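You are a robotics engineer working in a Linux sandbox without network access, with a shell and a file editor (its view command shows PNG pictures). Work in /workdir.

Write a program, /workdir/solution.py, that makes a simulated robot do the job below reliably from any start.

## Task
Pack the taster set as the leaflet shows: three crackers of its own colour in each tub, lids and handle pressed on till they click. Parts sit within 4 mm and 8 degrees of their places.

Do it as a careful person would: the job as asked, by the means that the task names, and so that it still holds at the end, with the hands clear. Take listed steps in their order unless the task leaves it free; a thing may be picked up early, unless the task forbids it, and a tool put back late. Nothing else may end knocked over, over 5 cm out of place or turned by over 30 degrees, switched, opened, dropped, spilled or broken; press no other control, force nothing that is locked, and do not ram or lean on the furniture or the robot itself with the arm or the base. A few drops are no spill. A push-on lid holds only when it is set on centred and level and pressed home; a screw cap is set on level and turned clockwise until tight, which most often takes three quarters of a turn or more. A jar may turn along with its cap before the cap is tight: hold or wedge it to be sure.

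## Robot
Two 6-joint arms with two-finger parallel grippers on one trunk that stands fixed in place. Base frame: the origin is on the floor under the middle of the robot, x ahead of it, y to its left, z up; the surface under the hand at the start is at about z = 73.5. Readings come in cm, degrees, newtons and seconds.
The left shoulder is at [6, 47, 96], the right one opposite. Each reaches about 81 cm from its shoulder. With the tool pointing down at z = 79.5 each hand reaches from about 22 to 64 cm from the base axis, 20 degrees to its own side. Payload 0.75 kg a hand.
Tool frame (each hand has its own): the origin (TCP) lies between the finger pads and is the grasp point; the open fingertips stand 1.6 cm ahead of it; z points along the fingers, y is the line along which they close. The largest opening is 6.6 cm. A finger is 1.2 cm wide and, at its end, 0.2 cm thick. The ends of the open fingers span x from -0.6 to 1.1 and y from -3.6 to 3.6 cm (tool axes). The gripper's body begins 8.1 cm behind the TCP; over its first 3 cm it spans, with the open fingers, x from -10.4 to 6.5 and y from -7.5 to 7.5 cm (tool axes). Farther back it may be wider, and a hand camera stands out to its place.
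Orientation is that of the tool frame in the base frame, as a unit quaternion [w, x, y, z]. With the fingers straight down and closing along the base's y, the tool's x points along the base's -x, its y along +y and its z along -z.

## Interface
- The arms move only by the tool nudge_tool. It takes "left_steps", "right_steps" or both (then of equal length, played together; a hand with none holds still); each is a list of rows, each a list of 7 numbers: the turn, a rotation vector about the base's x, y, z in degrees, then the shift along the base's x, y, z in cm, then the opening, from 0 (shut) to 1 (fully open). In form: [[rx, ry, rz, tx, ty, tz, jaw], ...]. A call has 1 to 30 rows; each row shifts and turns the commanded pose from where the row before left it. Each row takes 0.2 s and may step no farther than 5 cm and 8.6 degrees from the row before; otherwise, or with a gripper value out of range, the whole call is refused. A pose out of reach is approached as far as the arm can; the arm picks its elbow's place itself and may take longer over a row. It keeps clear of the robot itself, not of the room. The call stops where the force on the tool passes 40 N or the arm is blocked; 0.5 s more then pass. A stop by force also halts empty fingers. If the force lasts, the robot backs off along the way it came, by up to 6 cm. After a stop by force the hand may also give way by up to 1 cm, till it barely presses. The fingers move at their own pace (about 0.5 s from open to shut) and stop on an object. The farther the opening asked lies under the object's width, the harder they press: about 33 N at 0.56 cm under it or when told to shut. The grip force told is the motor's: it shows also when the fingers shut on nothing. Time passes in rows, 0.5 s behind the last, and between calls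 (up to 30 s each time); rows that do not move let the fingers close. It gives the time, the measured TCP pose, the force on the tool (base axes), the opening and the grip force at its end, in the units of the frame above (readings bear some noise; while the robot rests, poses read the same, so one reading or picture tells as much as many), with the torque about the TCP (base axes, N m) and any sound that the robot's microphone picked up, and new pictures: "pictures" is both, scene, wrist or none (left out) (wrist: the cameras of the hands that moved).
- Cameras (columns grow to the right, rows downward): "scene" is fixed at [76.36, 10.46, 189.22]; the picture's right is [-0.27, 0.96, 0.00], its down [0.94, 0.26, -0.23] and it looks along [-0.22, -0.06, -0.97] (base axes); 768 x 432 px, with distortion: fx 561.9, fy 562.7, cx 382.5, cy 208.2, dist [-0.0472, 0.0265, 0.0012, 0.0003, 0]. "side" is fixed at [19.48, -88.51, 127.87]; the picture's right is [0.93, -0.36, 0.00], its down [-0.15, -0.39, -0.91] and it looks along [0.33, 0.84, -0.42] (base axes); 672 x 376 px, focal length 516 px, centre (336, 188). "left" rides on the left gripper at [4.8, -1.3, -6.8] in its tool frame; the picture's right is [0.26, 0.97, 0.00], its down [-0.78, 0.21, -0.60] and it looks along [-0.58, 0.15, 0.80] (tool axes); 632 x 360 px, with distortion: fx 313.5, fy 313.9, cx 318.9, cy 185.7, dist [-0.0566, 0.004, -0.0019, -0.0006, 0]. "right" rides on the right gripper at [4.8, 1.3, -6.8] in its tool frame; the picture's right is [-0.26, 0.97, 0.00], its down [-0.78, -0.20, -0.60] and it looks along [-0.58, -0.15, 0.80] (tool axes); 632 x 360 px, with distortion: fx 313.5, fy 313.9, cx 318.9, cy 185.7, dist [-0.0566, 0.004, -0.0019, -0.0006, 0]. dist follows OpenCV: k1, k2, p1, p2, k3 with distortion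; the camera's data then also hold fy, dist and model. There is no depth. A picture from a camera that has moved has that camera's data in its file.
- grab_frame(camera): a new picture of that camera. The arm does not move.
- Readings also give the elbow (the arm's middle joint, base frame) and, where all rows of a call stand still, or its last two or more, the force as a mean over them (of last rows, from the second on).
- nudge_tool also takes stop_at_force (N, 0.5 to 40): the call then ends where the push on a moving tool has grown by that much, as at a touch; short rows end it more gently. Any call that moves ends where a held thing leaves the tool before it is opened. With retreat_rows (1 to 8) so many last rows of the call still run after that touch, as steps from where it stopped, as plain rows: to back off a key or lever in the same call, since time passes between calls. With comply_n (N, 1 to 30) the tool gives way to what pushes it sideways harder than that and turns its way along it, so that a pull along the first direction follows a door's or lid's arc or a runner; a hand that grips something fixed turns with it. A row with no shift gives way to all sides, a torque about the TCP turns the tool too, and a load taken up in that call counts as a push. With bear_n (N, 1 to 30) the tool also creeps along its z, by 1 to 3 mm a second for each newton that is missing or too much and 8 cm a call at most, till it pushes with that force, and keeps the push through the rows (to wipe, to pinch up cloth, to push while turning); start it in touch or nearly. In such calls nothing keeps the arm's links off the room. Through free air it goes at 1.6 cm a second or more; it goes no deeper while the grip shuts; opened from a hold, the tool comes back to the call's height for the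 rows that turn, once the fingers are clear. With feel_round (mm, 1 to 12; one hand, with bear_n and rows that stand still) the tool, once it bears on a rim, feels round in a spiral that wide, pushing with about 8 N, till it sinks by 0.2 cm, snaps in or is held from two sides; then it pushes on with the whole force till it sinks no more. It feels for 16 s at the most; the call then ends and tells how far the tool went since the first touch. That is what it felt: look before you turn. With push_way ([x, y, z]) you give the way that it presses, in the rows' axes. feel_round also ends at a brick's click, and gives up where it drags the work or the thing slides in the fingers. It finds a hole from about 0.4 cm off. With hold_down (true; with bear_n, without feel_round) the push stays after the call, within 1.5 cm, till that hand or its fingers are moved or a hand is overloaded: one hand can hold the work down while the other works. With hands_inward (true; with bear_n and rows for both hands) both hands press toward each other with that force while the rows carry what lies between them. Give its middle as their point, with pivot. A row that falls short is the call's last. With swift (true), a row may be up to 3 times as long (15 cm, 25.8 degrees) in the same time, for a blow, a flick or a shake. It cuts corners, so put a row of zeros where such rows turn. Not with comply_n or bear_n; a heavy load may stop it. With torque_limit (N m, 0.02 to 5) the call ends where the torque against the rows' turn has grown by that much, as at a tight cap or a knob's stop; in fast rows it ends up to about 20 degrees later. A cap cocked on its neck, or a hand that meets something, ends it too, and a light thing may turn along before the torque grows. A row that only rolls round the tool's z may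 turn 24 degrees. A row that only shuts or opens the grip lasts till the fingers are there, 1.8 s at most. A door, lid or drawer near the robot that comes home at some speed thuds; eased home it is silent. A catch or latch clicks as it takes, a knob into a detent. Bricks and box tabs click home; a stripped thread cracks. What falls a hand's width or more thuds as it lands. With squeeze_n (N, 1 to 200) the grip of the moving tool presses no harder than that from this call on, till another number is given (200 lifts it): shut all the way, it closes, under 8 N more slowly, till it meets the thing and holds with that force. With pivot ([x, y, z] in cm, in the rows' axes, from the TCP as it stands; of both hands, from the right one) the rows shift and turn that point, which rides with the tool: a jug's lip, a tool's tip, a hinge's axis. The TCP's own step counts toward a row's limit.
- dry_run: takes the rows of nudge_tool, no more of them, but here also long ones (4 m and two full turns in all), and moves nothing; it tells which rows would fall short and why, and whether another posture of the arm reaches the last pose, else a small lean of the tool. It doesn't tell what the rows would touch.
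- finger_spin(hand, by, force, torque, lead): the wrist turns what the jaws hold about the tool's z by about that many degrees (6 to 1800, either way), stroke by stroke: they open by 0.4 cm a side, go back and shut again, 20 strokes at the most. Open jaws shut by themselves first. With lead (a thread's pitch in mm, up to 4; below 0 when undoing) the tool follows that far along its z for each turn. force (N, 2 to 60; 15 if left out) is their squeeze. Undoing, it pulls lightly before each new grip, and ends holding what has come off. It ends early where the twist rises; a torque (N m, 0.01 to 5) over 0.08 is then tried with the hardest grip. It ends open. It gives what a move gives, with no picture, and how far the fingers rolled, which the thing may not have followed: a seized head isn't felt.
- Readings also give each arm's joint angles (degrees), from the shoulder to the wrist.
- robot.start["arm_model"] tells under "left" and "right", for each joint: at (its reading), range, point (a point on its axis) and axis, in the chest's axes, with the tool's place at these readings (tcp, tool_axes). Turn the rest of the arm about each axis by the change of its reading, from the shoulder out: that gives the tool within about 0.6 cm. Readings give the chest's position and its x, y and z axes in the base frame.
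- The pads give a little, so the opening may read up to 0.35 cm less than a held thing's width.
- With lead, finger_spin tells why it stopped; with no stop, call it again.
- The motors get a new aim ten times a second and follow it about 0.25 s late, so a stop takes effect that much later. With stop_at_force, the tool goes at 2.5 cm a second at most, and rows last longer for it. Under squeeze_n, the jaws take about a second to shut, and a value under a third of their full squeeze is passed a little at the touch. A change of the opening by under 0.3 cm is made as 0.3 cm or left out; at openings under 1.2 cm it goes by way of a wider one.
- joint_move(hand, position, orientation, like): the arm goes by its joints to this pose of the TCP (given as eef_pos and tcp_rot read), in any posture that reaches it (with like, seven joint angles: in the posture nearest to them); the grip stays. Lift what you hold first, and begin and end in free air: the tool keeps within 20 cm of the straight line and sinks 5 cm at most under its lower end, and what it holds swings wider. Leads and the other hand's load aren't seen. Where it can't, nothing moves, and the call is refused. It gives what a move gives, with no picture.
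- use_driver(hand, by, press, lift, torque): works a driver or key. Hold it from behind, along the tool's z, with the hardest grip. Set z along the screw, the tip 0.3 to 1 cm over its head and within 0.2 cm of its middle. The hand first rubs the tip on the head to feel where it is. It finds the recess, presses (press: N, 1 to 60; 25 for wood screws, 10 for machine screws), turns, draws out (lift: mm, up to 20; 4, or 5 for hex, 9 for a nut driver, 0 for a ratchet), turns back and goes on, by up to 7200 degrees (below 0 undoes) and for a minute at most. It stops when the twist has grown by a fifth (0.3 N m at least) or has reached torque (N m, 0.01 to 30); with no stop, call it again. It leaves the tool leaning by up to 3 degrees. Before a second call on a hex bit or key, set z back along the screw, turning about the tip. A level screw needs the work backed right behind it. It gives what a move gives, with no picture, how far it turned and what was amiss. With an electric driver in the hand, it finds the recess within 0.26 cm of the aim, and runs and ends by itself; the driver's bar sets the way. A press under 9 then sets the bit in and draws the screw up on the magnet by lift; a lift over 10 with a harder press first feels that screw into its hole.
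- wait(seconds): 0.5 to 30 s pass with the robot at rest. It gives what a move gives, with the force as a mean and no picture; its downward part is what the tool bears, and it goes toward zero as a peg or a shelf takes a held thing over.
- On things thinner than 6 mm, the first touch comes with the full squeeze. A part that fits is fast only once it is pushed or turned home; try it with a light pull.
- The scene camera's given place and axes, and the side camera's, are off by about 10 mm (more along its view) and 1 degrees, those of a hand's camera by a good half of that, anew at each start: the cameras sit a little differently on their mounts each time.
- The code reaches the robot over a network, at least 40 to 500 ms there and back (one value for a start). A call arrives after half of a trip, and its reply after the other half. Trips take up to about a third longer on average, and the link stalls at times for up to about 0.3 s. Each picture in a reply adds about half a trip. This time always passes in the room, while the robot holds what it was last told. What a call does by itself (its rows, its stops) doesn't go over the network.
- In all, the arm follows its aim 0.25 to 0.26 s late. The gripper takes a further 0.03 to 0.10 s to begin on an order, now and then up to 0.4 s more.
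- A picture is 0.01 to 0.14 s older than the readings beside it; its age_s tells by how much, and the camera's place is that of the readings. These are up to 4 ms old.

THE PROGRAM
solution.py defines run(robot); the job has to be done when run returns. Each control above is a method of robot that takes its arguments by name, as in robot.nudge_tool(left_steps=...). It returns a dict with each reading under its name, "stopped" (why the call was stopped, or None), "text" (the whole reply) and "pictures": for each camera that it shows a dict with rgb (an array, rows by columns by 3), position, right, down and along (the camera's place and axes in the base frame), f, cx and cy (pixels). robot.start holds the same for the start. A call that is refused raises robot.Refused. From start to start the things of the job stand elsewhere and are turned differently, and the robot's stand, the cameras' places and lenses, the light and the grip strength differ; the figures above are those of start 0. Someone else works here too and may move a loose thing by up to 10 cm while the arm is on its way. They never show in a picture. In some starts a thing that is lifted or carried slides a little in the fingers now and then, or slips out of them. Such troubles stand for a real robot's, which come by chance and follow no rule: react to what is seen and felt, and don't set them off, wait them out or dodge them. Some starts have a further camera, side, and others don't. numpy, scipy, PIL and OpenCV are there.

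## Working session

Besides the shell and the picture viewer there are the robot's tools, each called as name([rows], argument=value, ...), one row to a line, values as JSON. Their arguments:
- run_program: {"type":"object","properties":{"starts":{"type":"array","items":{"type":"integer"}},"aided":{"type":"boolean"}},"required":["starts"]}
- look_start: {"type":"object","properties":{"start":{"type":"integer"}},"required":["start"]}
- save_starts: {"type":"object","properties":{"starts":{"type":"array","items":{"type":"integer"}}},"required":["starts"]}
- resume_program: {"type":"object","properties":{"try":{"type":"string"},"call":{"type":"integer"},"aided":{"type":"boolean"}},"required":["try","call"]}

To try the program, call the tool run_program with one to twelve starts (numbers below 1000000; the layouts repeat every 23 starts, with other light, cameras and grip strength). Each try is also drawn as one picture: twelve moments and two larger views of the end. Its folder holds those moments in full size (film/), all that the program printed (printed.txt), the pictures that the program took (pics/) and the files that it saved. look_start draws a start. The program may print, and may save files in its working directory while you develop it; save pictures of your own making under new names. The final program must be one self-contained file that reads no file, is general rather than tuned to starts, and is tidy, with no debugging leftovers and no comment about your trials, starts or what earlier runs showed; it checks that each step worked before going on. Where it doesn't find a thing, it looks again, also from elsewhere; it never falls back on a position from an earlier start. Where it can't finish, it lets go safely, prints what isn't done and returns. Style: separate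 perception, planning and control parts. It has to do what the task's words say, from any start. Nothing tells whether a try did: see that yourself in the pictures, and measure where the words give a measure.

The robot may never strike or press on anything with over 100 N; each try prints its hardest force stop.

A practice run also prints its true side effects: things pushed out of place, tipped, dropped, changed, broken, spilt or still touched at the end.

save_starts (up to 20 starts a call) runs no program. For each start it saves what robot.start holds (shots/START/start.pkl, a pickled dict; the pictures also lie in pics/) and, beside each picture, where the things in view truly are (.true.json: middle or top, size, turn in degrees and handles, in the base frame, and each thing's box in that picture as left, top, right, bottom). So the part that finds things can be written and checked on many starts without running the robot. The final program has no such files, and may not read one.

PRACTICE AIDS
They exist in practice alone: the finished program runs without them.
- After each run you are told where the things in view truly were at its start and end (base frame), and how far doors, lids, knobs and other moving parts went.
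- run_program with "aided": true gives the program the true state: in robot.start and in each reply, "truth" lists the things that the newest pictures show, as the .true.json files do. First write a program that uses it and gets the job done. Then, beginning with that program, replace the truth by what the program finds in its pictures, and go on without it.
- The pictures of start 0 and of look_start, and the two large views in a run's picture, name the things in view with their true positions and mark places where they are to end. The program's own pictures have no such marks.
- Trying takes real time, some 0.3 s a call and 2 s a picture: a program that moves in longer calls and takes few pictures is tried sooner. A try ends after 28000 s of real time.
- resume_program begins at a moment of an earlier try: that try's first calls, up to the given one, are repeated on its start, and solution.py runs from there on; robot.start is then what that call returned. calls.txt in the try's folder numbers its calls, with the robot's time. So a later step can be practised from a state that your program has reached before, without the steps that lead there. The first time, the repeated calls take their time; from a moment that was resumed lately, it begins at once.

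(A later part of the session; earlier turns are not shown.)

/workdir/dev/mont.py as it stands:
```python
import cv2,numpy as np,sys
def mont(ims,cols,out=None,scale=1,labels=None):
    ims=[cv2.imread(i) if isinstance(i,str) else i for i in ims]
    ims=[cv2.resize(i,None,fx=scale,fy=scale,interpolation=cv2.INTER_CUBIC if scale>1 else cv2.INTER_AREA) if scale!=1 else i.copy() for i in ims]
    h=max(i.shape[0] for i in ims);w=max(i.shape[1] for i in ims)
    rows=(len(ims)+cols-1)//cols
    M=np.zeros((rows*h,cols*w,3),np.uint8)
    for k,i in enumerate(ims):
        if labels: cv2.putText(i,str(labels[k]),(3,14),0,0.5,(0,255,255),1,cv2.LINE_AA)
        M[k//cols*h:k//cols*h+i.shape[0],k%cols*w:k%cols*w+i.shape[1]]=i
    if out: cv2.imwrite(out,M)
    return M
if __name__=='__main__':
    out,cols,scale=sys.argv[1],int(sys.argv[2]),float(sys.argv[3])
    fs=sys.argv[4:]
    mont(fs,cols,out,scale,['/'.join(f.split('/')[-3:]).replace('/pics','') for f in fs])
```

View /workdir/v/a.png

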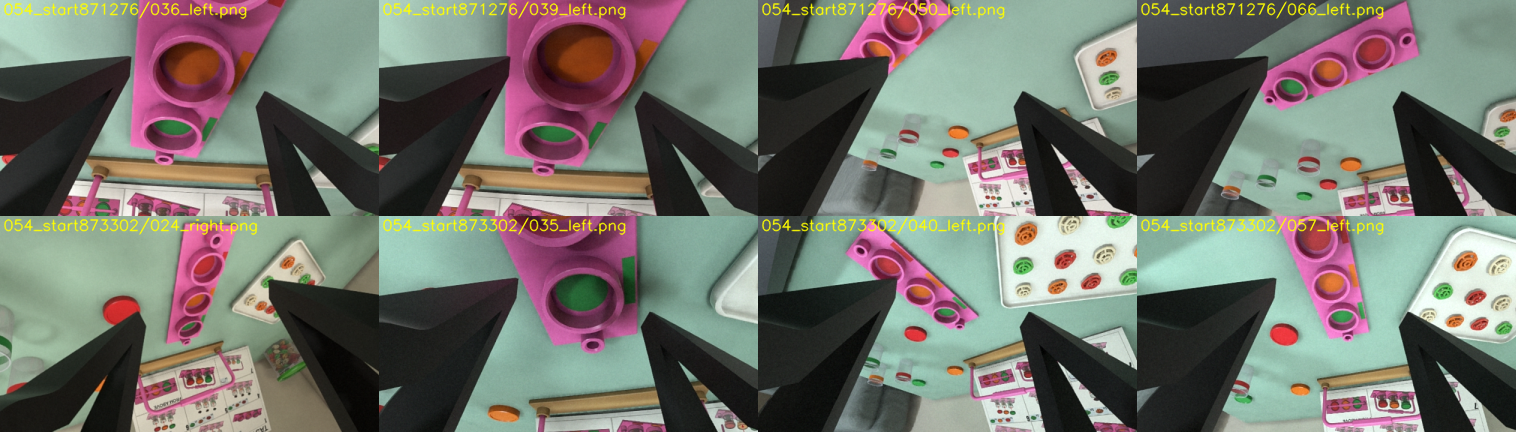

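run_program(starts=[874315,875328,876341,877354,878367,879380,880393,881406,882419,883432,884445,885458])

```text
start 874315: the program ran to its end; ended at 788 s after 373 calls; force stops 0; side effects: none; picture: runs/057_start874315/film.png
truly, at the start (base frame, cm): pink tub carrier middle [52.8, 0.4, 74.7], turned -102.0 degrees; green taster tub middle [59.0, -36.1, 77.1], turned 113.0 degrees; green wheel cracker middle [44.8, 34.2, 74.7], turned -133.0 degrees; green wheel cracker middle [50.6, 22.7, 74.7], turned 139.0 degrees; green wheel cracker middle [55.6, 39.9, 74.7], turned -88.0 degrees; orange taster tub middle [41.3, -39.0, 77.1], turned -119.0 degrees; orange wheel cracker middle [45.3, 22.8, 74.7], turned -97.0 degrees; orange wheel cracker middle [50.3, 39.8, 74.7], turned 86.0 degrees; orange wheel cracker middle [56.0, 28.7, 74.7], turned 70.0 degrees; red taster tub middle [34.6, -13.9, 77.1], turned -13.0 degrees; red wheel cracker middle [44.6, 39.3, 74.7], turned 83.0 degrees; red wheel cracker middle [50.4, 28.7, 74.7], turned -15.0 degrees; red wheel cracker middle [55.6, 34.0, 74.7], turned 172.0 degrees; green taster lid middle [70.9, -38.7, 74.1], turned 1.0 degrees; orange taster lid middle [57.3, -19.7, 74.1], turned -112.0 degrees; red taster lid middle [70.6, -29.7, 74.1], turned 100.0 degrees
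truly, at the end (base frame, cm): pink tub carrier middle [31.1, 6.0, 74.7], turned -90.0 degrees; green taster tub middle [31.1, 13.3, 77.8], turned 178.0 degrees; green wheel cracker middle [31.7, 13.5, 77.1], turned 42.0 degrees; green wheel cracker middle [30.8, 12.9, 75.4], turned 113.0 degrees; green wheel cracker middle [30.3, 13.0, 78.5], turned -137.0 degrees; orange taster tub middle [31.0, 6.0, 77.8], turned -66.0 degrees; orange wheel cracker middle [31.3, 6.9, 77.4], turned -170.0 degrees; orange wheel cracker middle [30.5, 5.2, 77.6], turned -13.0 degrees; orange wheel cracker middle [30.6, 5.6, 75.4], turned -36.0 degrees; red taster tub middle [31.1, -1.2, 77.8], turned 1.0 degrees; red wheel cracker middle [30.9, -2.2, 79.1], turned -20.0 degrees; red wheel cracker middle [31.2, -1.1, 75.4], turned -53.0 degrees; red wheel cracker middle [31.0, -0.6, 77.1], turned 153.0 degrees; green taster lid middle [31.1, 13.3, 81.2], turned 61.0 degrees; orange taster lid middle [31.0, 6.0, 81.2], turned -75.0 degrees; red taster lid middle [31.1, -1.2, 81.2], turned 158.0 degrees
The taster set is packed.

start 875328: the program ran to its end; ended at 673 s after 348 calls; force stops 0; side effects: none; picture: runs/057_start875328/film.png
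truly, at the start (base frame, cm): pink tub carrier middle [46.0, 1.9, 74.7], turned -16.0 degrees; green taster tub middle [55.2, -19.6, 77.1], turned 29.0 degrees; green wheel cracker middle [51.0, 39.2, 74.7], turned -151.0 degrees; green wheel cracker middle [53.0, 26.4, 74.7], turned 122.0 degrees; green wheel cracker middle [63.0, 41.2, 74.7], turned -106.0 degrees; orange taster tub middle [35.6, -21.4, 77.1], turned 111.0 degrees; orange wheel cracker middle [48.0, 28.1, 74.7], turned -115.0 degrees; orange wheel cracker middle [57.9, 42.7, 74.7], turned 68.0 degrees; orange wheel cracker middle [59.9, 30.4, 74.7], turned 52.0 degrees; red taster tub middle [51.9, 14.8, 77.1], turned 3.0 degrees; red wheel cracker middle [52.4, 44.1, 74.7], turned 65.0 degrees; red wheel cracker middle [54.7, 32.2, 74.7], turned -33.0 degrees; red wheel cracker middle [61.3, 35.6, 74.7], turned 154.0 degrees; green taster lid middle [55.4, -34.3, 74.1], turned -21.0 degrees; orange taster lid middle [64.7, -19.5, 74.1], turned -69.0 degrees; red taster lid middle [67.9, -35.8, 74.1], turned -148.0 degrees
truly, at the end (base frame, cm): pink tub carrier middle [28.8, 2.8, 74.7], turned -91.0 degrees; green taster tub middle [28.8, 9.9, 77.8], turned 67.0 degrees; green wheel cracker middle [28.5, 9.1, 78.5], turned 158.0 degrees; green wheel cracker middle [28.5, 9.5, 75.4], turned -47.0 degrees; green wheel cracker middle [29.2, 10.4, 77.1], turned -141.0 degrees; orange taster tub middle [28.8, 2.8, 77.8], turned 136.0 degrees; orange wheel cracker middle [28.7, 2.8, 75.4], turned 95.0 degrees; orange wheel cracker middle [28.7, 2.6, 78.7], turned 7.0 degrees; orange wheel cracker middle [29.3, 2.6, 77.1], turned -89.0 degrees; red taster tub middle [28.7, -4.4, 77.8], turned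 -30.0 degrees; red wheel cracker middle [28.7, -3.9, 75.4], turned -38.0 degrees; red wheel cracker middle [28.1, -4.6, 77.1], turned -142.0 degrees; red wheel cracker middle [29.3, -4.4, 78.7], turned 124.0 degrees; green taster lid middle [28.8, 9.9, 81.2], turned 33.0 degrees; orange taster lid middle [28.8, 2.8, 81.2], turned -29.0 degrees; red taster lid middle [28.7, -4.4, 81.2], turned -96.0 degrees
The taster set is packed.

start 876341: the program ran to its end; ended at 682 s after 366 calls; force stops 0; side effects: none; picture: runs/057_start876341/film.png
truly, at the start (base frame, cm): pink tub carrier middle [44.1, 14.0, 74.7], turned 4.0 degrees; green taster tub middle [58.5, -23.9, 77.1], turned -174.0 degrees; green wheel cracker middle [42.9, 36.8, 74.7], turned -107.0 degrees; green wheel cracker middle [53.3, 29.1, 74.7], turned 166.0 degrees; green wheel cracker middle [50.1, 46.7, 74.7], turned -62.0 degrees; orange taster tub middle [42.0, -14.0, 77.1], turned -119.0 degrees; orange wheel cracker middle [48.4, 26.8, 74.7], turned -70.0 degrees; orange wheel cracker middle [45.3, 44.2, 74.7], turned 112.0 degrees; orange wheel cracker middle [55.4, 36.8, 74.7], turned 96.0 degrees; red taster tub middle [51.8, -1.6, 77.1], turned -155.0 degrees; red wheel cracker middle [40.5, 41.3, 74.7], turned 109.0 degrees; red wheel cracker middle [50.4, 34.4, 74.7], turned 12.0 degrees; red wheel cracker middle [52.7, 41.4, 74.7], turned -162.0 degrees; green taster lid middle [70.7, -41.0, 74.1], turned 80.0 degrees; orange taster lid middle [48.4, -37.7, 74.1], turned 150.0 degrees; red taster lid middle [74.7, -30.0, 74.1], turned -64.0 degrees
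truly, at the end (base frame, cm): pink tub carrier middle [29.0, 2.7, 74.7], turned -90.0 degrees; green taster tub middle [29.1, 10.0, 77.8], turned -116.0 degrees; green wheel cracker middle [29.7, 9.8, 77.1], turned 16.0 degrees; green wheel cracker middle [28.6, 10.0, 75.4], turned 77.0 degrees; green wheel cracker middle [28.2, 10.1, 78.5], turned -114.0 degrees; orange taster tub middle [29.1, 2.7, 77.8], turned -97.0 degrees; orange wheel cracker middle [29.1, 3.5, 76.5], turned -161.0 degrees; orange wheel cracker middle [29.7, 2.1, 78.3], turned 40.0 degrees; orange wheel cracker middle [29.2, 1.9, 75.8], turned -51.0 degrees; red taster tub middle [29.1, -4.5, 77.8], turned -126.0 degrees; red wheel cracker middle [28.6, -4.9, 78.7], turned 59.0 degrees; red wheel cracker middle [29.2, -4.0, 75.4], turned -49.0 degrees; red wheel cracker middle [29.0, -5.0, 77.1], turned 153.0 degrees; green taster lid middle [29.1, 10.0, 81.2], turned 143.0 degrees; orange taster lid middle [29.1, 2.7, 81.2], turned -157.0 degrees; red taster lid middle [29.1, -4.5, 81.2], turned 57.0 degrees
The taster set is packed.

start 877354: the program ran to its end; ended at 662 s after 373 calls; force stops 0; side effects: none; picture: runs/057_start877354/film.png
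truly, at the start (base frame, cm): pink tub carrier middle [45.0, 3.9, 74.7], turned 174.0 degrees; green taster tub middle [73.1, -26.0, 77.1], turned 51.0 degrees; green wheel cracker middle [43.5, 30.1, 74.7], turned -129.0 degrees; green wheel cracker middle [50.1, 18.9, 74.7], turned 143.0 degrees; green wheel cracker middle [53.9, 36.4, 74.7], turned -85.0 degrees; orange taster tub middle [49.0, -6.8, 77.1], turned 27.0 degrees; orange wheel cracker middle [44.7, 18.7, 74.7], turned -93.0 degrees; orange wheel cracker middle [48.6, 36.0, 74.7], turned 90.0 degrees; orange wheel cracker middle [55.0, 25.2, 74.7], turned 73.0 degrees; red taster tub middle [41.2, -19.0, 77.1], turned 3.0 degrees; red wheel cracker middle [43.0, 35.1, 74.7], turned 87.0 degrees; red wheel cracker middle [49.5, 24.9, 74.7], turned -11.0 degrees; red wheel cracker middle [54.4, 30.5, 74.7], turned 176.0 degrees; green taster lid middle [41.9, -33.0, 74.1], turned -125.0 degrees; orange taster lid middle [49.6, -16.3, 74.1], turned 154.0 degrees; red taster lid middle [54.4, -30.8, 74.1], turned 67.0 degrees
truly, at the end (base frame, cm): pink tub carrier middle [28.5, 3.2, 74.7], turned 88.0 degrees; green taster tub middle [28.2, -4.0, 77.8], turned 167.0 degrees; green wheel cracker middle [28.7, -4.2, 77.1], turned -139.0 degrees; green wheel cracker middle [27.8, -3.7, 75.4], turned -133.0 degrees; green wheel cracker middle [27.4, -3.7, 78.5], turned -118.0 degrees; orange taster tub middle [28.4, 3.2, 77.8], turned 49.0 degrees; orange wheel cracker middle [29.2, 2.7, 77.5], turned -131.0 degrees; orange wheel cracker middle [27.6, 3.8, 77.6], turned 68.0 degrees; orange wheel cracker middle [28.2, 3.2, 75.4], turned -110.0 degrees; red taster tub middle [28.7, 10.4, 77.8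], turned 22.0 degrees; red wheel cracker middle [29.6, 10.7, 78.5], turned 39.0 degrees; red wheel cracker middle [28.2, 10.1, 77.1], turned -43.0 degrees; red wheel cracker middle [29.2, 10.6, 75.4], turned -89.0 degrees; green taster lid middle [28.2, -4.0, 81.2], turned -84.0 degrees; orange taster lid middle [28.4, 3.2, 81.2], turned -175.0 degrees; red taster lid middle [28.7, 10.4, 81.2], turned 117.0 degrees
The taster set is packed.

start 878367: the program ran to its end; ended at 691 s after 354 calls; force stops 0; side effects: none; picture: runs/057_start878367/film.png
truly, at the start (base frame, cm): pink tub carrier middle [42.5, 10.6, 74.7], turned 129.0 degrees; green taster tub middle [46.9, -40.7, 77.1], turned -33.0 degrees; green wheel cracker middle [49.2, 43.9, 74.7], turned -117.0 degrees; green wheel cracker middle [58.0, 34.4, 74.7], turned 155.0 degrees; green wheel cracker middle [58.1, 52.3, 74.7], turned -73.0 degrees; orange taster tub middle [68.5, -22.7, 77.1], turned -55.0 degrees; orange wheel cracker middle [52.8, 33.0, 74.7], turned -81.0 degrees; orange wheel cracker middle [53.0, 50.8, 74.7], turned 102.0 degrees; orange wheel cracker middle [61.5, 41.6, 74.7], turned 85.0 degrees; red taster tub middle [51.4, -13.9, 77.1], turned -127.0 degrees; red wheel cracker middle [47.7, 48.8, 74.7], turned 99.0 degrees; red wheel cracker middle [56.1, 40.2, 74.7], turned 1.0 degrees; red wheel cracker middle [59.7, 46.7, 74.7], turned -172.0 degrees; green taster lid middle [59.2, -26.4, 74.1], turned 122.0 degrees; orange taster lid middle [63.5, -7.0, 74.1], turned -74.0 degrees; red taster lid middle [32.7, -27.1, 74.1], turned 110.0 degrees
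truly, at the end (base frame, cm): pink tub carrier middle [28.3, 3.0, 74.7], turned 89.0 degrees; green taster tub middle [28.3, -4.0, 77.8], turned 21.0 degrees; green wheel cracker middle [27.8, -4.3, 77.1], turned -139.0 degrees; green wheel cracker middle [28.8, -4.1, 75.4], turned 112.0 degrees; green wheel cracker middle [28.8, -3.5, 78.7], turned -137.0 degrees; orange taster tub middle [28.3, 3.0, 77.8], turned 11.0 degrees; orange wheel cracker middle [28.2, 3.2, 75.4], turned -63.0 degrees; orange wheel cracker middle [28.4, 2.4, 77.1], turned 32.0 degrees; orange wheel cracker middle [28.2, 3.9, 78.5], turned 45.0 degrees; red taster tub middle [28.4, 10.1, 77.8], turned -96.0 degrees; red wheel cracker middle [28.8, 9.3, 76.0], turned 35.0 degrees; red wheel cracker middle [27.9, 10.9, 76.0], turned -15.0 degrees; red wheel cracker middle [28.2, 10.0, 78.1], turned 136.0 degrees; green taster lid middle [28.3, -4.0, 81.2], turned 163.0 degrees; orange taster lid middle [28.3, 3.0, 81.2], turned 5.0 degrees; red taster lid middle [28.4, 10.1, 81.2], turned 81.0 degrees
The taster set is packed.

start 879380: the program ran to its end; ended at 712 s after 359 calls; force stops 0; side effects: none; picture: runs/057_start879380/film.png
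truly, at the start (base frame, cm): pink tub carrier middle [55.7, 1.2, 74.7], turned -95.0 degrees; green taster tub middle [40.8, -5.8, 77.1], turned 173.0 degrees; green wheel cracker middle [52.1, 39.0, 74.7], turned -135.0 degrees; green wheel cracker middle [57.5, 27.3, 74.7], turned 138.0 degrees; green wheel cracker middle [63.0, 44.3, 74.7], turned -90.0 degrees; orange taster tub middle [35.3, -22.4, 77.1], turned 68.0 degrees; orange wheel cracker middle [52.2, 27.5, 74.7], turned -98.0 degrees; orange wheel cracker middle [57.7, 44.4, 74.7], turned 84.0 degrees; orange wheel cracker middle [63.1, 33.1, 74.7], turned 68.0 degrees; red taster tub middle [46.2, -35.9, 77.1], turned -53.0 degrees; red wheel cracker middle [52.0, 44.1, 74.7], turned 81.0 degrees; red wheel cracker middle [57.5, 33.3, 74.7], turned -17.0 degrees; red wheel cracker middle [62.9, 38.4, 74.7], turned 170.0 degrees; green taster lid middle [44.7, -24.0, 74.1], turned 26.0 degrees; orange taster lid middle [52.8, -45.6, 74.1], turned -12.0 degrees; red taster lid middle [60.3, -23.5, 74.1], turned 34.0 degrees
truly, at the end (base frame, cm): pink tub carrier middle [27.1, 5.9, 74.7], turned 90.0 degrees; green taster tub middle [27.0, -1.4, 77.8], turned -172.0 degrees; green wheel cracker middle [27.4, -1.8, 77.1], turned -34.0 degrees; green wheel cracker middle [26.8, -0.9, 75.4], turned 47.0 degrees; green wheel cracker middle [26.5, -0.6, 78.5], turned -152.0 degrees; orange taster tub middle [27.2, 5.9, 77.8], turned 95.0 degrees; orange wheel cracker middle [26.8, 6.1, 75.4], turned 76.0 degrees; orange wheel cracker middle [27.4, 5.8, 78.7], turned 25.0 degrees; orange wheel cracker middle [26.8, 6.3, 77.1], turned -173.0 degrees; red taster tub middle [27.2, 13.0, 77.8],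 turned -9.0 degrees; red wheel cracker middle [27.6, 14.0, 78.1], turned -6.0 degrees; red wheel cracker middle [26.8, 12.2, 77.0], turned -76.0 degrees; red wheel cracker middle [27.3, 13.5, 75.4], turned 90.0 degrees; green taster lid middle [27.0, -1.4, 81.2], turned 61.0 degrees; orange taster lid middle [27.2, 5.9, 81.2], turned 54.0 degrees; red taster lid middle [27.2, 13.0, 81.2], turned 81.0 degrees
The taster set is packed.

start 880393: the program ran to its end; ended at 795 s after 381 calls; force stops 0; side effects: none; picture: runs/057_start880393/film.png
truly, at the start (base frame, cm): pink tub carrier middle [46.8, 8.3, 74.7], turned 165.0 degrees; green taster tub middle [55.2, -28.6, 77.1], turned 59.0 degrees; green wheel cracker middle [47.8, 35.0, 74.7], turned -137.0 degrees; green wheel cracker middle [52.8, 23.0, 74.7], turned 136.0 degrees; green wheel cracker middle [58.9, 39.9, 74.7], turned -92.0 degrees; orange taster tub middle [38.0, -24.5, 77.1], turned 130.0 degrees; orange wheel cracker middle [47.5, 23.5, 74.7], turned -101.0 degrees; orange wheel cracker middle [53.6, 40.1, 74.7], turned 82.0 degrees; orange wheel cracker middle [58.5, 28.7, 74.7], turned 66.0 degrees; red taster tub middle [40.7, -9.8, 77.1], turned 27.0 degrees; red wheel cracker middle [47.9, 40.0, 74.7], turned 79.0 degrees; red wheel cracker middle [53.0, 29.1, 74.7], turned -19.0 degrees; red wheel cracker middle [58.6, 34.0, 74.7], turned 168.0 degrees; green taster lid middle [52.9, -5.9, 74.1], turned -103.0 degrees; orange taster lid middle [57.4, -14.7, 74.1], turned 104.0 degrees; red taster lid middle [73.3, -37.9, 74.1], turned 82.0 degrees
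truly, at the end (base frame, cm): pink tub carrier middle [29.4, 3.0, 74.7], turned 90.0 degrees; green taster tub middle [29.5, -4.3, 77.8], turned 99.0 degrees; green wheel cracker middle [29.2, -4.5, 77.1], turned -104.0 degrees; green wheel cracker middle [29.2, -4.0, 75.4], turned 16.0 degrees; green wheel cracker middle [29.9, -3.8, 78.7], turned 81.0 degrees; orange taster tub middle [29.4, 2.9, 77.8], turned 158.0 degrees; orange wheel cracker middle [29.3, 2.4, 75.4], turned -132.0 degrees; orange wheel cracker middle [28.9, 2.0, 78.3], turned 4.0 degrees; orange wheel cracker middle [29.8, 3.6, 77.0], turned 86.0 degrees; red taster tub middle [29.4, 10.1, 77.8], turned 49.0 degrees; red wheel cracker middle [29.6, 9.2, 78.5], turned 33.0 degrees; red wheel cracker middle [29.4, 10.1, 75.4], turned -40.0 degrees; red wheel cracker middle [29.2, 10.7, 77.1], turned 37.0 degrees; green taster lid middle [29.5, -4.3, 81.2], turned -82.0 degrees; orange taster lid middle [29.4, 2.9, 81.2], turned 137.0 degrees; red taster lid middle [29.4, 10.1, 81.2], turned 144.0 degrees
The taster set is packed.

start 881406: the program ran to its end; ended at 815 s after 379 calls; force stops 0; side effects: none; picture: runs/057_start881406/film.png
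truly, at the start (base frame, cm): pink tub carrier middle [59.4, 6.0, 74.7], turned 86.0 degrees; green taster tub middle [62.2, -13.9, 77.1], turned 137.0 degrees; green wheel cracker middle [51.0, 42.8, 74.7], turned -126.0 degrees; green wheel cracker middle [58.2, 32.0, 74.7], turned 147.0 degrees; green wheel cracker middle [61.0, 49.7, 74.7], turned -81.0 degrees; orange taster tub middle [52.6, -31.6, 77.1], turned 73.0 degrees; orange wheel cracker middle [52.9, 31.5, 74.7], turned -90.0 degrees; orange wheel cracker middle [55.7, 48.9, 74.7], turned 93.0 degrees; orange wheel cracker middle [62.8, 38.6, 74.7], turned 77.0 degrees; red taster tub middle [38.0, -17.9, 77.1], turned 106.0 degrees; red wheel cracker middle [50.2, 47.8, 74.7], turned 90.0 degrees; red wheel cracker middle [57.3, 38.0, 74.7], turned -8.0 degrees; red wheel cracker middle [61.8, 43.9, 74.7], turned 179.0 degrees; green taster lid middle [72.2, -38.8, 74.1], turned -146.0 degrees; orange taster lid middle [46.1, -12.7, 74.1], turned -84.0 degrees; red taster lid middle [63.5, -26.7, 74.1], turned 80.0 degrees
truly, at the end (base frame, cm): pink tub carrier middle [30.7, 2.7, 74.7], turned 90.0 degrees; green taster tub middle [30.7, -4.4, 77.8], turned -165.0 degrees; green wheel cracker middle [31.0, -5.2, 77.0], turned -144.0 degrees; green wheel cracker middle [30.7, -3.9, 75.4], turned 35.0 degrees; green wheel cracker middle [30.5, -3.6, 78.5], turned -122.0 degrees; orange taster tub middle [30.8, 2.6, 77.8], turned 120.0 degrees; orange wheel cracker middle [30.3, 3.2, 76.5], turned -150.0 degrees; orange wheel cracker middle [31.5, 2.4, 78.2], turned 30.0 degrees; orange wheel cracker middle [31.4, 2.1, 75.8], turned 57.0 degrees; red taster tub middle [30.8, 9.8, 77.8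], turned 103.0 degrees; red wheel cracker middle [30.2, 9.3, 77.4], turned -105.0 degrees; red wheel cracker middle [31.3, 10.1, 75.4], turned -79.0 degrees; red wheel cracker middle [31.7, 10.4, 78.5], turned 121.0 degrees; green taster lid middle [30.7, -4.4, 81.2], turned -67.0 degrees; orange taster lid middle [30.8, 2.6, 81.2], turned -60.0 degrees; red taster lid middle [30.8, 9.8, 81.2], turned 126.0 degrees
Packing the orange lid: the orange lid is not where it was.
The taster set is packed.

start 882419: the program ran to its end; ended at 690 s after 379 calls; force stops 0; side effects: none; picture: runs/057_start882419/film.png
truly, at the start (base frame, cm): pink tub carrier middle [44.7, 6.6, 74.7], turned -6.0 degrees; green taster tub middle [71.8, -32.3, 77.1], turned -70.0 degrees; green wheel cracker middle [52.6, 35.9, 74.7], turned -120.0 degrees; green wheel cracker middle [60.8, 25.9, 74.7], turned 152.0 degrees; green wheel cracker middle [61.9, 43.7, 74.7], turned -76.0 degrees; orange taster tub middle [47.3, -19.3, 77.1], turned 60.0 degrees; orange wheel cracker middle [55.6, 24.8, 74.7], turned -84.0 degrees; orange wheel cracker middle [56.7, 42.5, 74.7], turned 98.0 degrees; orange wheel cracker middle [64.7, 32.9, 74.7], turned 82.0 degrees; red taster tub middle [57.4, -24.8, 77.1], turned 146.0 degrees; red wheel cracker middle [51.3, 40.8, 74.7], turned 96.0 degrees; red wheel cracker middle [59.3, 31.7, 74.7], turned -2.0 degrees; red wheel cracker middle [63.2, 38.0, 74.7], turned -175.0 degrees; green taster lid middle [57.3, -41.8, 74.1], turned -29.0 degrees; orange taster lid middle [66.6, -21.1, 74.1], turned -121.0 degrees; red taster lid middle [54.9, -6.4, 74.1], turned 90.0 degrees
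truly, at the end (base frame, cm): pink tub carrier middle [28.4, 2.9, 74.7], turned -90.0 degrees; green taster tub middle [28.3, 10.1, 77.8], turned -3.0 degrees; green wheel cracker middle [27.8, 10.4, 77.1], turned -147.0 degrees; green wheel cracker middle [28.8, 9.8, 75.4], turned 111.0 degrees; green wheel cracker middle [29.1, 9.3, 78.8], turned -131.0 degrees; orange taster tub middle [28.4, 3.0, 77.8], turned 92.0 degrees; orange wheel cracker middle [27.6, 2.5, 76.0], turned -84.0 degrees; orange wheel cracker middle [29.1, 3.5, 76.0], turned -14.0 degrees; orange wheel cracker middle [28.9, 2.7, 78.1], turned 55.0 degrees; red taster tub middle [28.4, -4.3, 77.8], turned -178.0 degrees; red wheel cracker middle [28.6, -4.0, 75.4], turned 68.0 degrees; red wheel cracker middle [27.9, -4.7, 77.1], turned 155.0 degrees; red wheel cracker middle [29.3, -3.8, 78.8], turned 121.0 degrees; green taster lid middle [28.3, 10.1, 81.2], turned 33.0 degrees; orange taster lid middle [28.4, 3.0, 81.2], turned -78.0 degrees; red taster lid middle [28.4, -4.3, 81.2], turned 113.0 degrees
The taster set is packed.

start 883432: the program ran to its end; ended at 676 s after 378 calls; force stops 0; side effects: none; picture: runs/057_start883432/film.png
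truly, at the start (base frame, cm): pink tub carrier middle [56.3, 2.2, 74.7], turned -90.0 degrees; green taster tub middle [57.0, -27.7, 77.1], turned 166.0 degrees; green wheel cracker middle [51.9, 37.4, 74.7], turned -131.0 degrees; green wheel cracker middle [58.1, 26.0, 74.7], turned 141.0 degrees; green wheel cracker middle [62.5, 43.4, 74.7], turned -87.0 degrees; orange taster tub middle [38.5, -12.7, 77.1], turned 55.0 degrees; orange wheel cracker middle [52.7, 26.0, 74.7], turned -95.0 degrees; orange wheel cracker middle [57.1, 43.1, 74.7], turned 88.0 degrees; orange wheel cracker middle [63.2, 32.2, 74.7], turned 71.0 degrees; red taster tub middle [45.0, 5.6, 77.1], turned -104.0 degrees; red wheel cracker middle [51.5, 42.5, 74.7], turned 85.0 degrees; red wheel cracker middle [57.7, 32.1, 74.7], turned -13.0 degrees; red wheel cracker middle [62.7, 37.5, 74.7], turned 174.0 degrees; green taster lid middle [59.4, -36.5, 74.1], turned -2.0 degrees; orange taster lid middle [57.2, -19.0, 74.1], turned -131.0 degrees; red taster lid middle [39.0, -22.8, 74.1], turned -151.0 degrees
truly, at the end (base frame, cm): pink tub carrier middle [30.5, 5.9, 74.7], turned -90.0 degrees; green taster tub middle [30.5, 13.2, 77.8], turned -134.0 degrees; green wheel cracker middle [31.4, 12.7, 76.9], turned -116.0 degrees; green wheel cracker middle [29.8, 13.6, 75.8], turned 4.0 degrees; green wheel cracker middle [29.8, 13.8, 78.3], turned -106.0 degrees; orange taster tub middle [30.4, 5.8, 77.8], turned 73.0 degrees; orange wheel cracker middle [30.7, 6.2, 75.4], turned 46.0 degrees; orange wheel cracker middle [30.6, 6.7, 77.6], turned -21.0 degrees; orange wheel cracker middle [30.1, 4.8, 77.3], turned -6.0 degrees; red taster tub middle [30.6, -1.3, 77.8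], turned -118.0 degrees; red wheel cracker middle [29.8, -0.7, 78.2], turned 46.0 degrees; red wheel cracker middle [30.1, -1.0, 75.4], turned -56.0 degrees; red wheel cracker middle [31.2, -1.8, 77.0], turned -5.0 degrees; green taster lid middle [30.5, 13.2, 81.2], turned 67.0 degrees; orange taster lid middle [30.4, 5.8, 81.2], turned -94.0 degrees; red taster lid middle [30.6, -1.3, 81.2], turned -126.0 degrees
The taster set is packed.

start 884445: the program ran to its end; ended at 766 s after 356 calls; force stops 0; side effects: none; picture: runs/057_start884445/film.png
truly, at the start (base frame, cm): pink tub carrier middle [45.4, 13.1, 74.7], turned 174.0 degrees; green taster tub middle [43.7, -32.6, 77.1], turned 169.0 degrees; green wheel cracker middle [43.3, 36.8, 74.7], turned -114.0 degrees; green wheel cracker middle [52.6, 27.8, 74.7], turned 159.0 degrees; green wheel cracker middle [51.6, 45.6, 74.7], turned -69.0 degrees; orange taster tub middle [49.3, 1.6, 77.1], turned -83.0 degrees; orange wheel cracker middle [47.4, 26.1, 74.7], turned -78.0 degrees; orange wheel cracker middle [46.6, 43.8, 74.7], turned 105.0 degrees; orange wheel cracker middle [55.6, 35.2, 74.7], turned 89.0 degrees; red taster tub middle [56.2, -9.0, 77.1], turned 132.0 degrees; red wheel cracker middle [41.4, 41.5, 74.7], turned 102.0 degrees; red wheel cracker middle [50.4, 33.4, 74.7], turned 4.0 degrees; red wheel cracker middle [53.6, 40.1, 74.7], turned -169.0 degrees; green taster lid middle [47.1, -41.7, 74.1], turned -176.0 degrees; orange taster lid middle [54.2, -21.9, 74.1], turned 34.0 degrees; red taster lid middle [59.7, -32.1, 74.1], turned 144.0 degrees
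truly, at the end (base frame, cm): pink tub carrier middle [29.0, 3.0, 74.7], turned 90.0 degrees; green taster tub middle [28.9, -4.4, 77.8], turned -137.0 degrees; green wheel cracker middle [28.7, -5.1, 77.0], turned 170.0 degrees; green wheel cracker middle [29.1, -3.8, 75.4], turned 54.0 degrees; green wheel cracker middle [29.6, -3.7, 78.5], turned -131.0 degrees; orange taster tub middle [29.0, 3.0, 77.8], turned -111.0 degrees; orange wheel cracker middle [28.5, 3.1, 75.4], turned -101.0 degrees; orange wheel cracker middle [28.1, 2.8, 78.5], turned 49.0 degrees; orange wheel cracker middle [29.6, 3.1, 77.1], turned 42.0 degrees; red taster tub middle [28.9, 10.1, 77.8], turned 177.0 degrees; red wheel cracker middle [29.1, 9.1, 78.4], turned 33.0 degrees; red wheel cracker middle [29.2, 9.7, 75.4], turned -36.0 degrees; red wheel cracker middle [28.6, 10.9, 77.1], turned -177.0 degrees; green taster lid middle [28.9, -4.4, 81.2], turned -122.0 degrees; orange taster lid middle [29.0, 3.0, 81.2], turned 73.0 degrees; red taster lid middle [28.9, 10.1, 81.2], turned -164.0 degrees
The taster set is packed.

start 885458: the program ran to its end; ended at 660 s after 365 calls; force stops 0; side effects: none; picture: runs/057_start885458/film.png
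truly, at the start (base frame, cm): pink tub carrier middle [48.7, 8.3, 74.7], turned 22.0 degrees; green taster tub middle [48.3, -43.8, 77.1], turned -150.0 degrees; green wheel cracker middle [42.0, 39.5, 74.7], turned -150.0 degrees; green wheel cracker middle [44.3, 26.8, 74.7], turned 123.0 degrees; green wheel cracker middle [54.0, 41.8, 74.7], turned -105.0 degrees; orange taster tub middle [56.6, -6.0, 77.1], turned -130.0 degrees; orange wheel cracker middle [39.2, 28.4, 74.7], turned -113.0 degrees; orange wheel cracker middle [48.9, 43.3, 74.7], turned 69.0 degrees; orange wheel cracker middle [51.2, 31.0, 74.7], turned 53.0 degrees; red taster tub middle [56.3, -24.1, 77.1], turned 23.0 degrees; red wheel cracker middle [43.3, 44.4, 74.7], turned 66.0 degrees; red wheel cracker middle [45.9, 32.6, 74.7], turned -31.0 degrees; red wheel cracker middle [52.4, 36.2, 74.7], turned 156.0 degrees; green taster lid middle [61.9, -35.3, 74.1], turned 16.0 degrees; orange taster lid middle [73.9, -28.4, 74.1], turned -163.0 degrees; red taster lid middle [66.9, -17.8, 74.1], turned -145.0 degrees
truly, at the end (base frame, cm): pink tub carrier middle [28.9, 2.7, 74.7], turned -87.0 degrees; green taster tub middle [28.4, 9.8, 77.8], turned -90.0 degrees; green wheel cracker middle [29.3, 9.5, 77.6], turned 60.0 degrees; green wheel cracker middle [29.0, 9.8, 75.4], turned 68.0 degrees; green wheel cracker middle [27.4, 10.1, 77.3], turned -120.0 degrees; orange taster tub middle [28.8, 2.6, 77.8], turned -92.0 degrees; orange wheel cracker middle [28.5, 2.9, 75.4], turned -153.0 degrees; orange wheel cracker middle [29.1, 3.4, 78.5], turned 2.0 degrees; orange wheel cracker middle [28.7, 2.0, 77.1], turned -42.0 degrees; red taster tub middle [29.3, -4.6, 77.8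], turned 62.0 degrees; red wheel cracker middle [29.9, -4.7, 78.7], turned 7.0 degrees; red wheel cracker middle [28.7, -4.8, 77.1], turned -34.0 degrees; red wheel cracker middle [29.7, -4.3, 75.4], turned 150.0 degrees; green taster lid middle [28.4, 9.8, 81.2], turned 74.0 degrees; orange taster lid middle [28.8, 2.6, 81.2], turned -52.0 degrees; red taster lid middle [29.3, -4.6, 81.2], turned -73.0 degrees
The taster set is packed.
```

```bash
cd /workdir && fs=""; for d in runs/057_*; do fs="$fs $(ls $d/pics/*.png | sort | tail -1)"; done; python dev/mont.py v/a.png 4 0.7 $fs; n=$(grep joint_move runs/057_start881406/calls.txt | sed -n 3p); echo $n; ls runs/057_start881406/film; ls runs/057_start881406/pics | grep png | tail -45 | tr '\n' ' '; cmp solution.py runs/057_start885458/solution.py && echo same
```

```text
275 583.8 s joint_move
00_0s.png
01_21s.png
02_73s.png
03_101s.png
04_135s.png
05_193s.png
06_243s.png
07_342s.png
08_430s.png
09_534s.png
10_737s.png
11_815s.png
254_left.png 258_left.png 264_left.png 265_left.png 267_left.png 271_left.png 276_left.png 281_left.png 283_right.png 285_right.png 290_right.png 296_right.png 300_right.png 311_right.png 314_right.png 318_left.png 319_left.png 320_left.png 321_left.png 324_right.png 325_right.png 326_right.png 327_right.png 328_right.png 329_right.png 331_left.png 333_right.png 334_right.png 337_right.png 341_right.png 347_right.png 351_right.png 360_right.png 362_right.png 366_right.png 374_right.png 379_right.png 388_left.png 389_left.png 398_right.png 408_left.png 409_left.png 410_left.png 423_left.png 425_right.png same
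```

View /workdir/v/a.png

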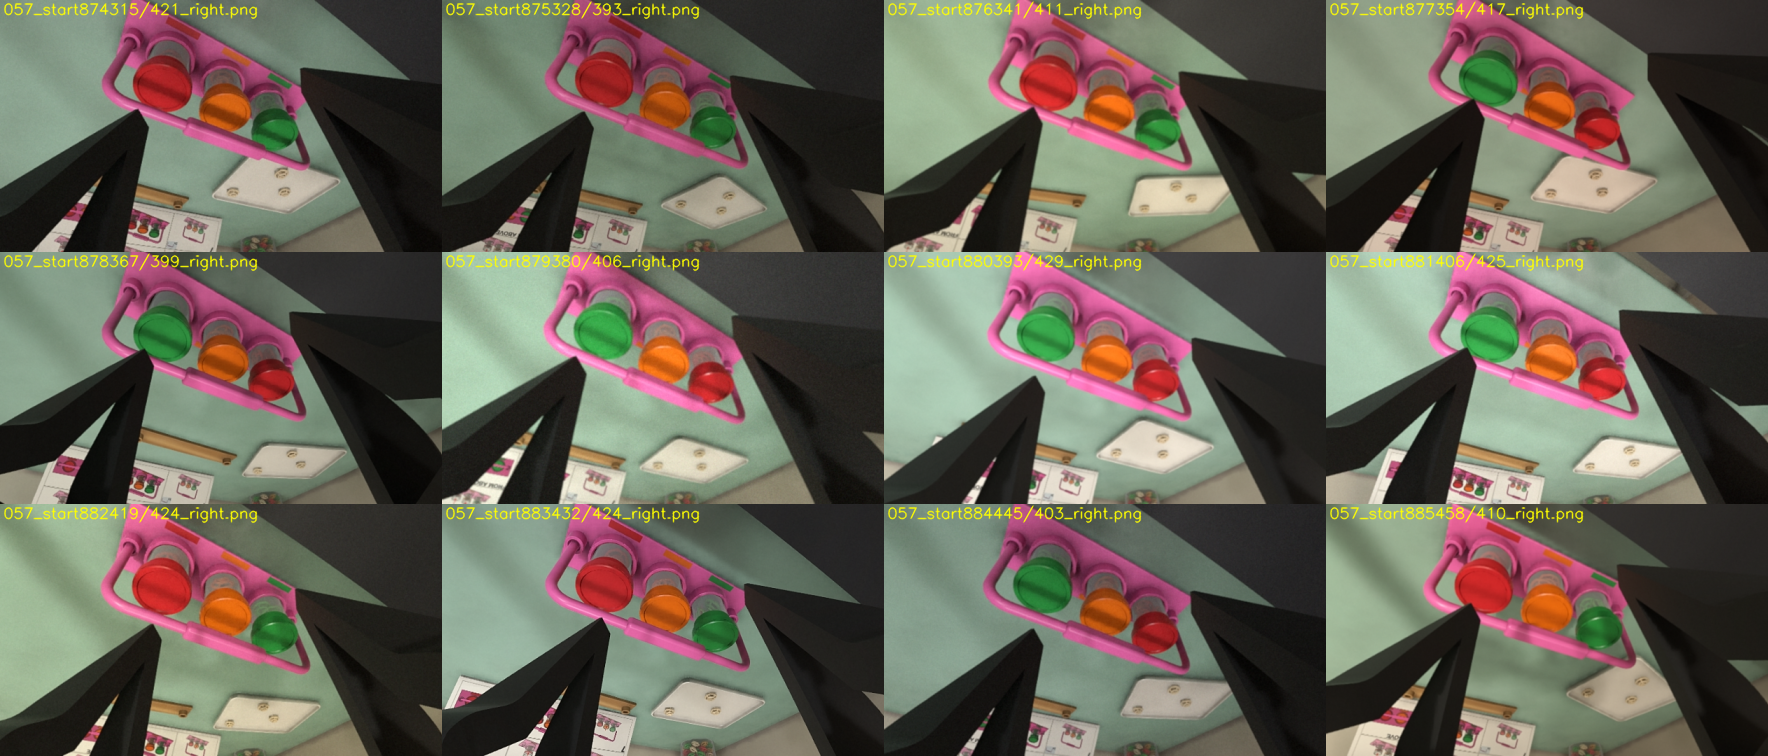

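```bash
cd /workdir && python dev/mont.py v/a.png 3 0.6 runs/057_start881406/pics/{300,311,314,327,360,362}_right.png; grep -n "^ *#" solution.py | grep -v "====\|----" | head -30; grep -n -i "\bstart\b\|trial\|earlier\|\brun\b" solution.py | head -20
```

```text
15:# Geometry: poses, the arms' kinematics and the sizes of the parts
221:# The carrier's frame lies on the table under its middle; x runs from the green socket to the red.
228:# Tubs, lids and crackers have their frames in the middle of their undersides.
239:# The handle's frame lies midway between the ends of its legs, with x along the bar.
247:# Each thing's rough shape, as upright posts along its x axis: x, radius and height.
256:# A finger in tool axes: its end, and how its edges run per cm toward the wrist.
265:# Perception: pictures, edge fits, calibration and finding the parts
268:# Each colour's range of hues in degrees, and the saturation that it has at the least.
848:# A round part shows its colour at a height, between two radii, and none of it beyond a third.
941:# How far a held part is expected to shift (cm) and turn (degrees), how many of its edge points must
942:# agree with a fit, and with what share of them no other fit need be tried.
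1129:# Planning: how to hold the hand, where to look from and which way to go
1172:# An obstacle is an upright post on the table: x, y, radius and the z of its top.
1342:# The pads close at a height on the thing and a depth behind the fingertips; `hover` is how far
1343:# above its grasp the hand is still clear of the thing.
1618:# Control: moving a hand, gripping and pressing
1832:# The job
1835:# Views are given by distance, then azimuth off the arm's bearing, slant and roll in degrees.
88:def strides(start, goal, length, angle):
90:    step = difference(goal, start)
92:    return [nudged(start, step * (k + 1) / count) for k in range(count)]
256:# A finger in tool axes: its end, and how its edges run per cm toward the wrist.
424:def segment(start, end, count):
425:    start, end = np.asarray(start, float), np.asarray(end, float)
426:    return start + np.outer((np.arange(count) + 0.5) / count, end - start), np.tile(unit(end - start), (count, 1))
1232:def sweep(side, start, goal):
1233:    """Evenly spaced tool poses from start to goal, round the shoulder."""
1234:    ends = np.array([start[:3, 3], goal[:3, 3]])
1237:    rolls = [wrap(azimuth_and_lean(tool)[0] - angle) for angle, tool in zip(bearings, (start, goal))]
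1238:    leans = [about_z(-angle - roll) @ tool[:3, :3] for angle, roll, tool in zip(bearings, rolls, (start, goal))]
1256:def route(side, start, goal, points, posts, margin=2.5):
1257:    """Tool poses from start to goal: straight up, along above everything, straight down."""
1258:    tools = sweep(side, start, goal)
1262:    reach = max(58.0, wrist_reach(side, start), wrist_reach(side, goal))
1280:def free_route(side, start, goal, points, posts):
1282:    direct = route(side, start, goal, points, posts)
1283:    if smooth(side, [start] + direct):
1285:    angle = bearing(side, (start[:3, 3] + goal[:3, 3]) / 2)
```

View /workdir/v/a.png

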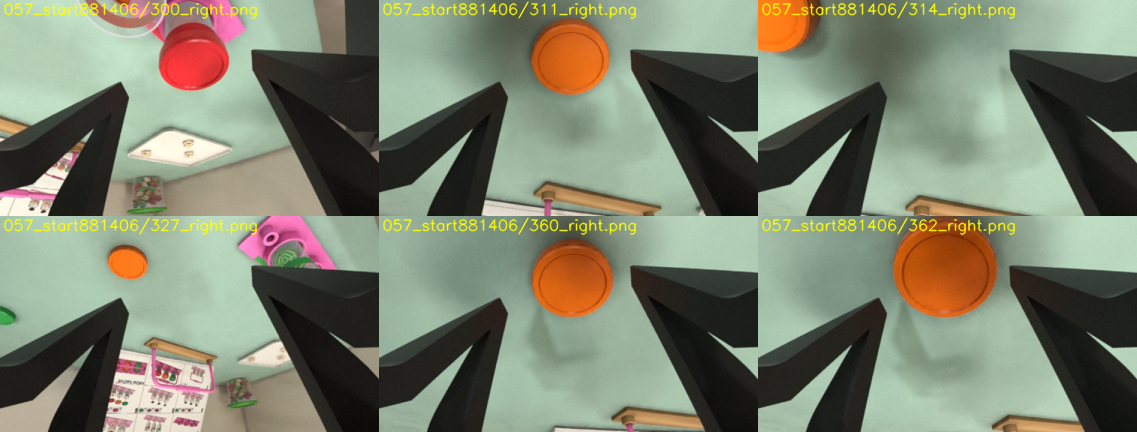

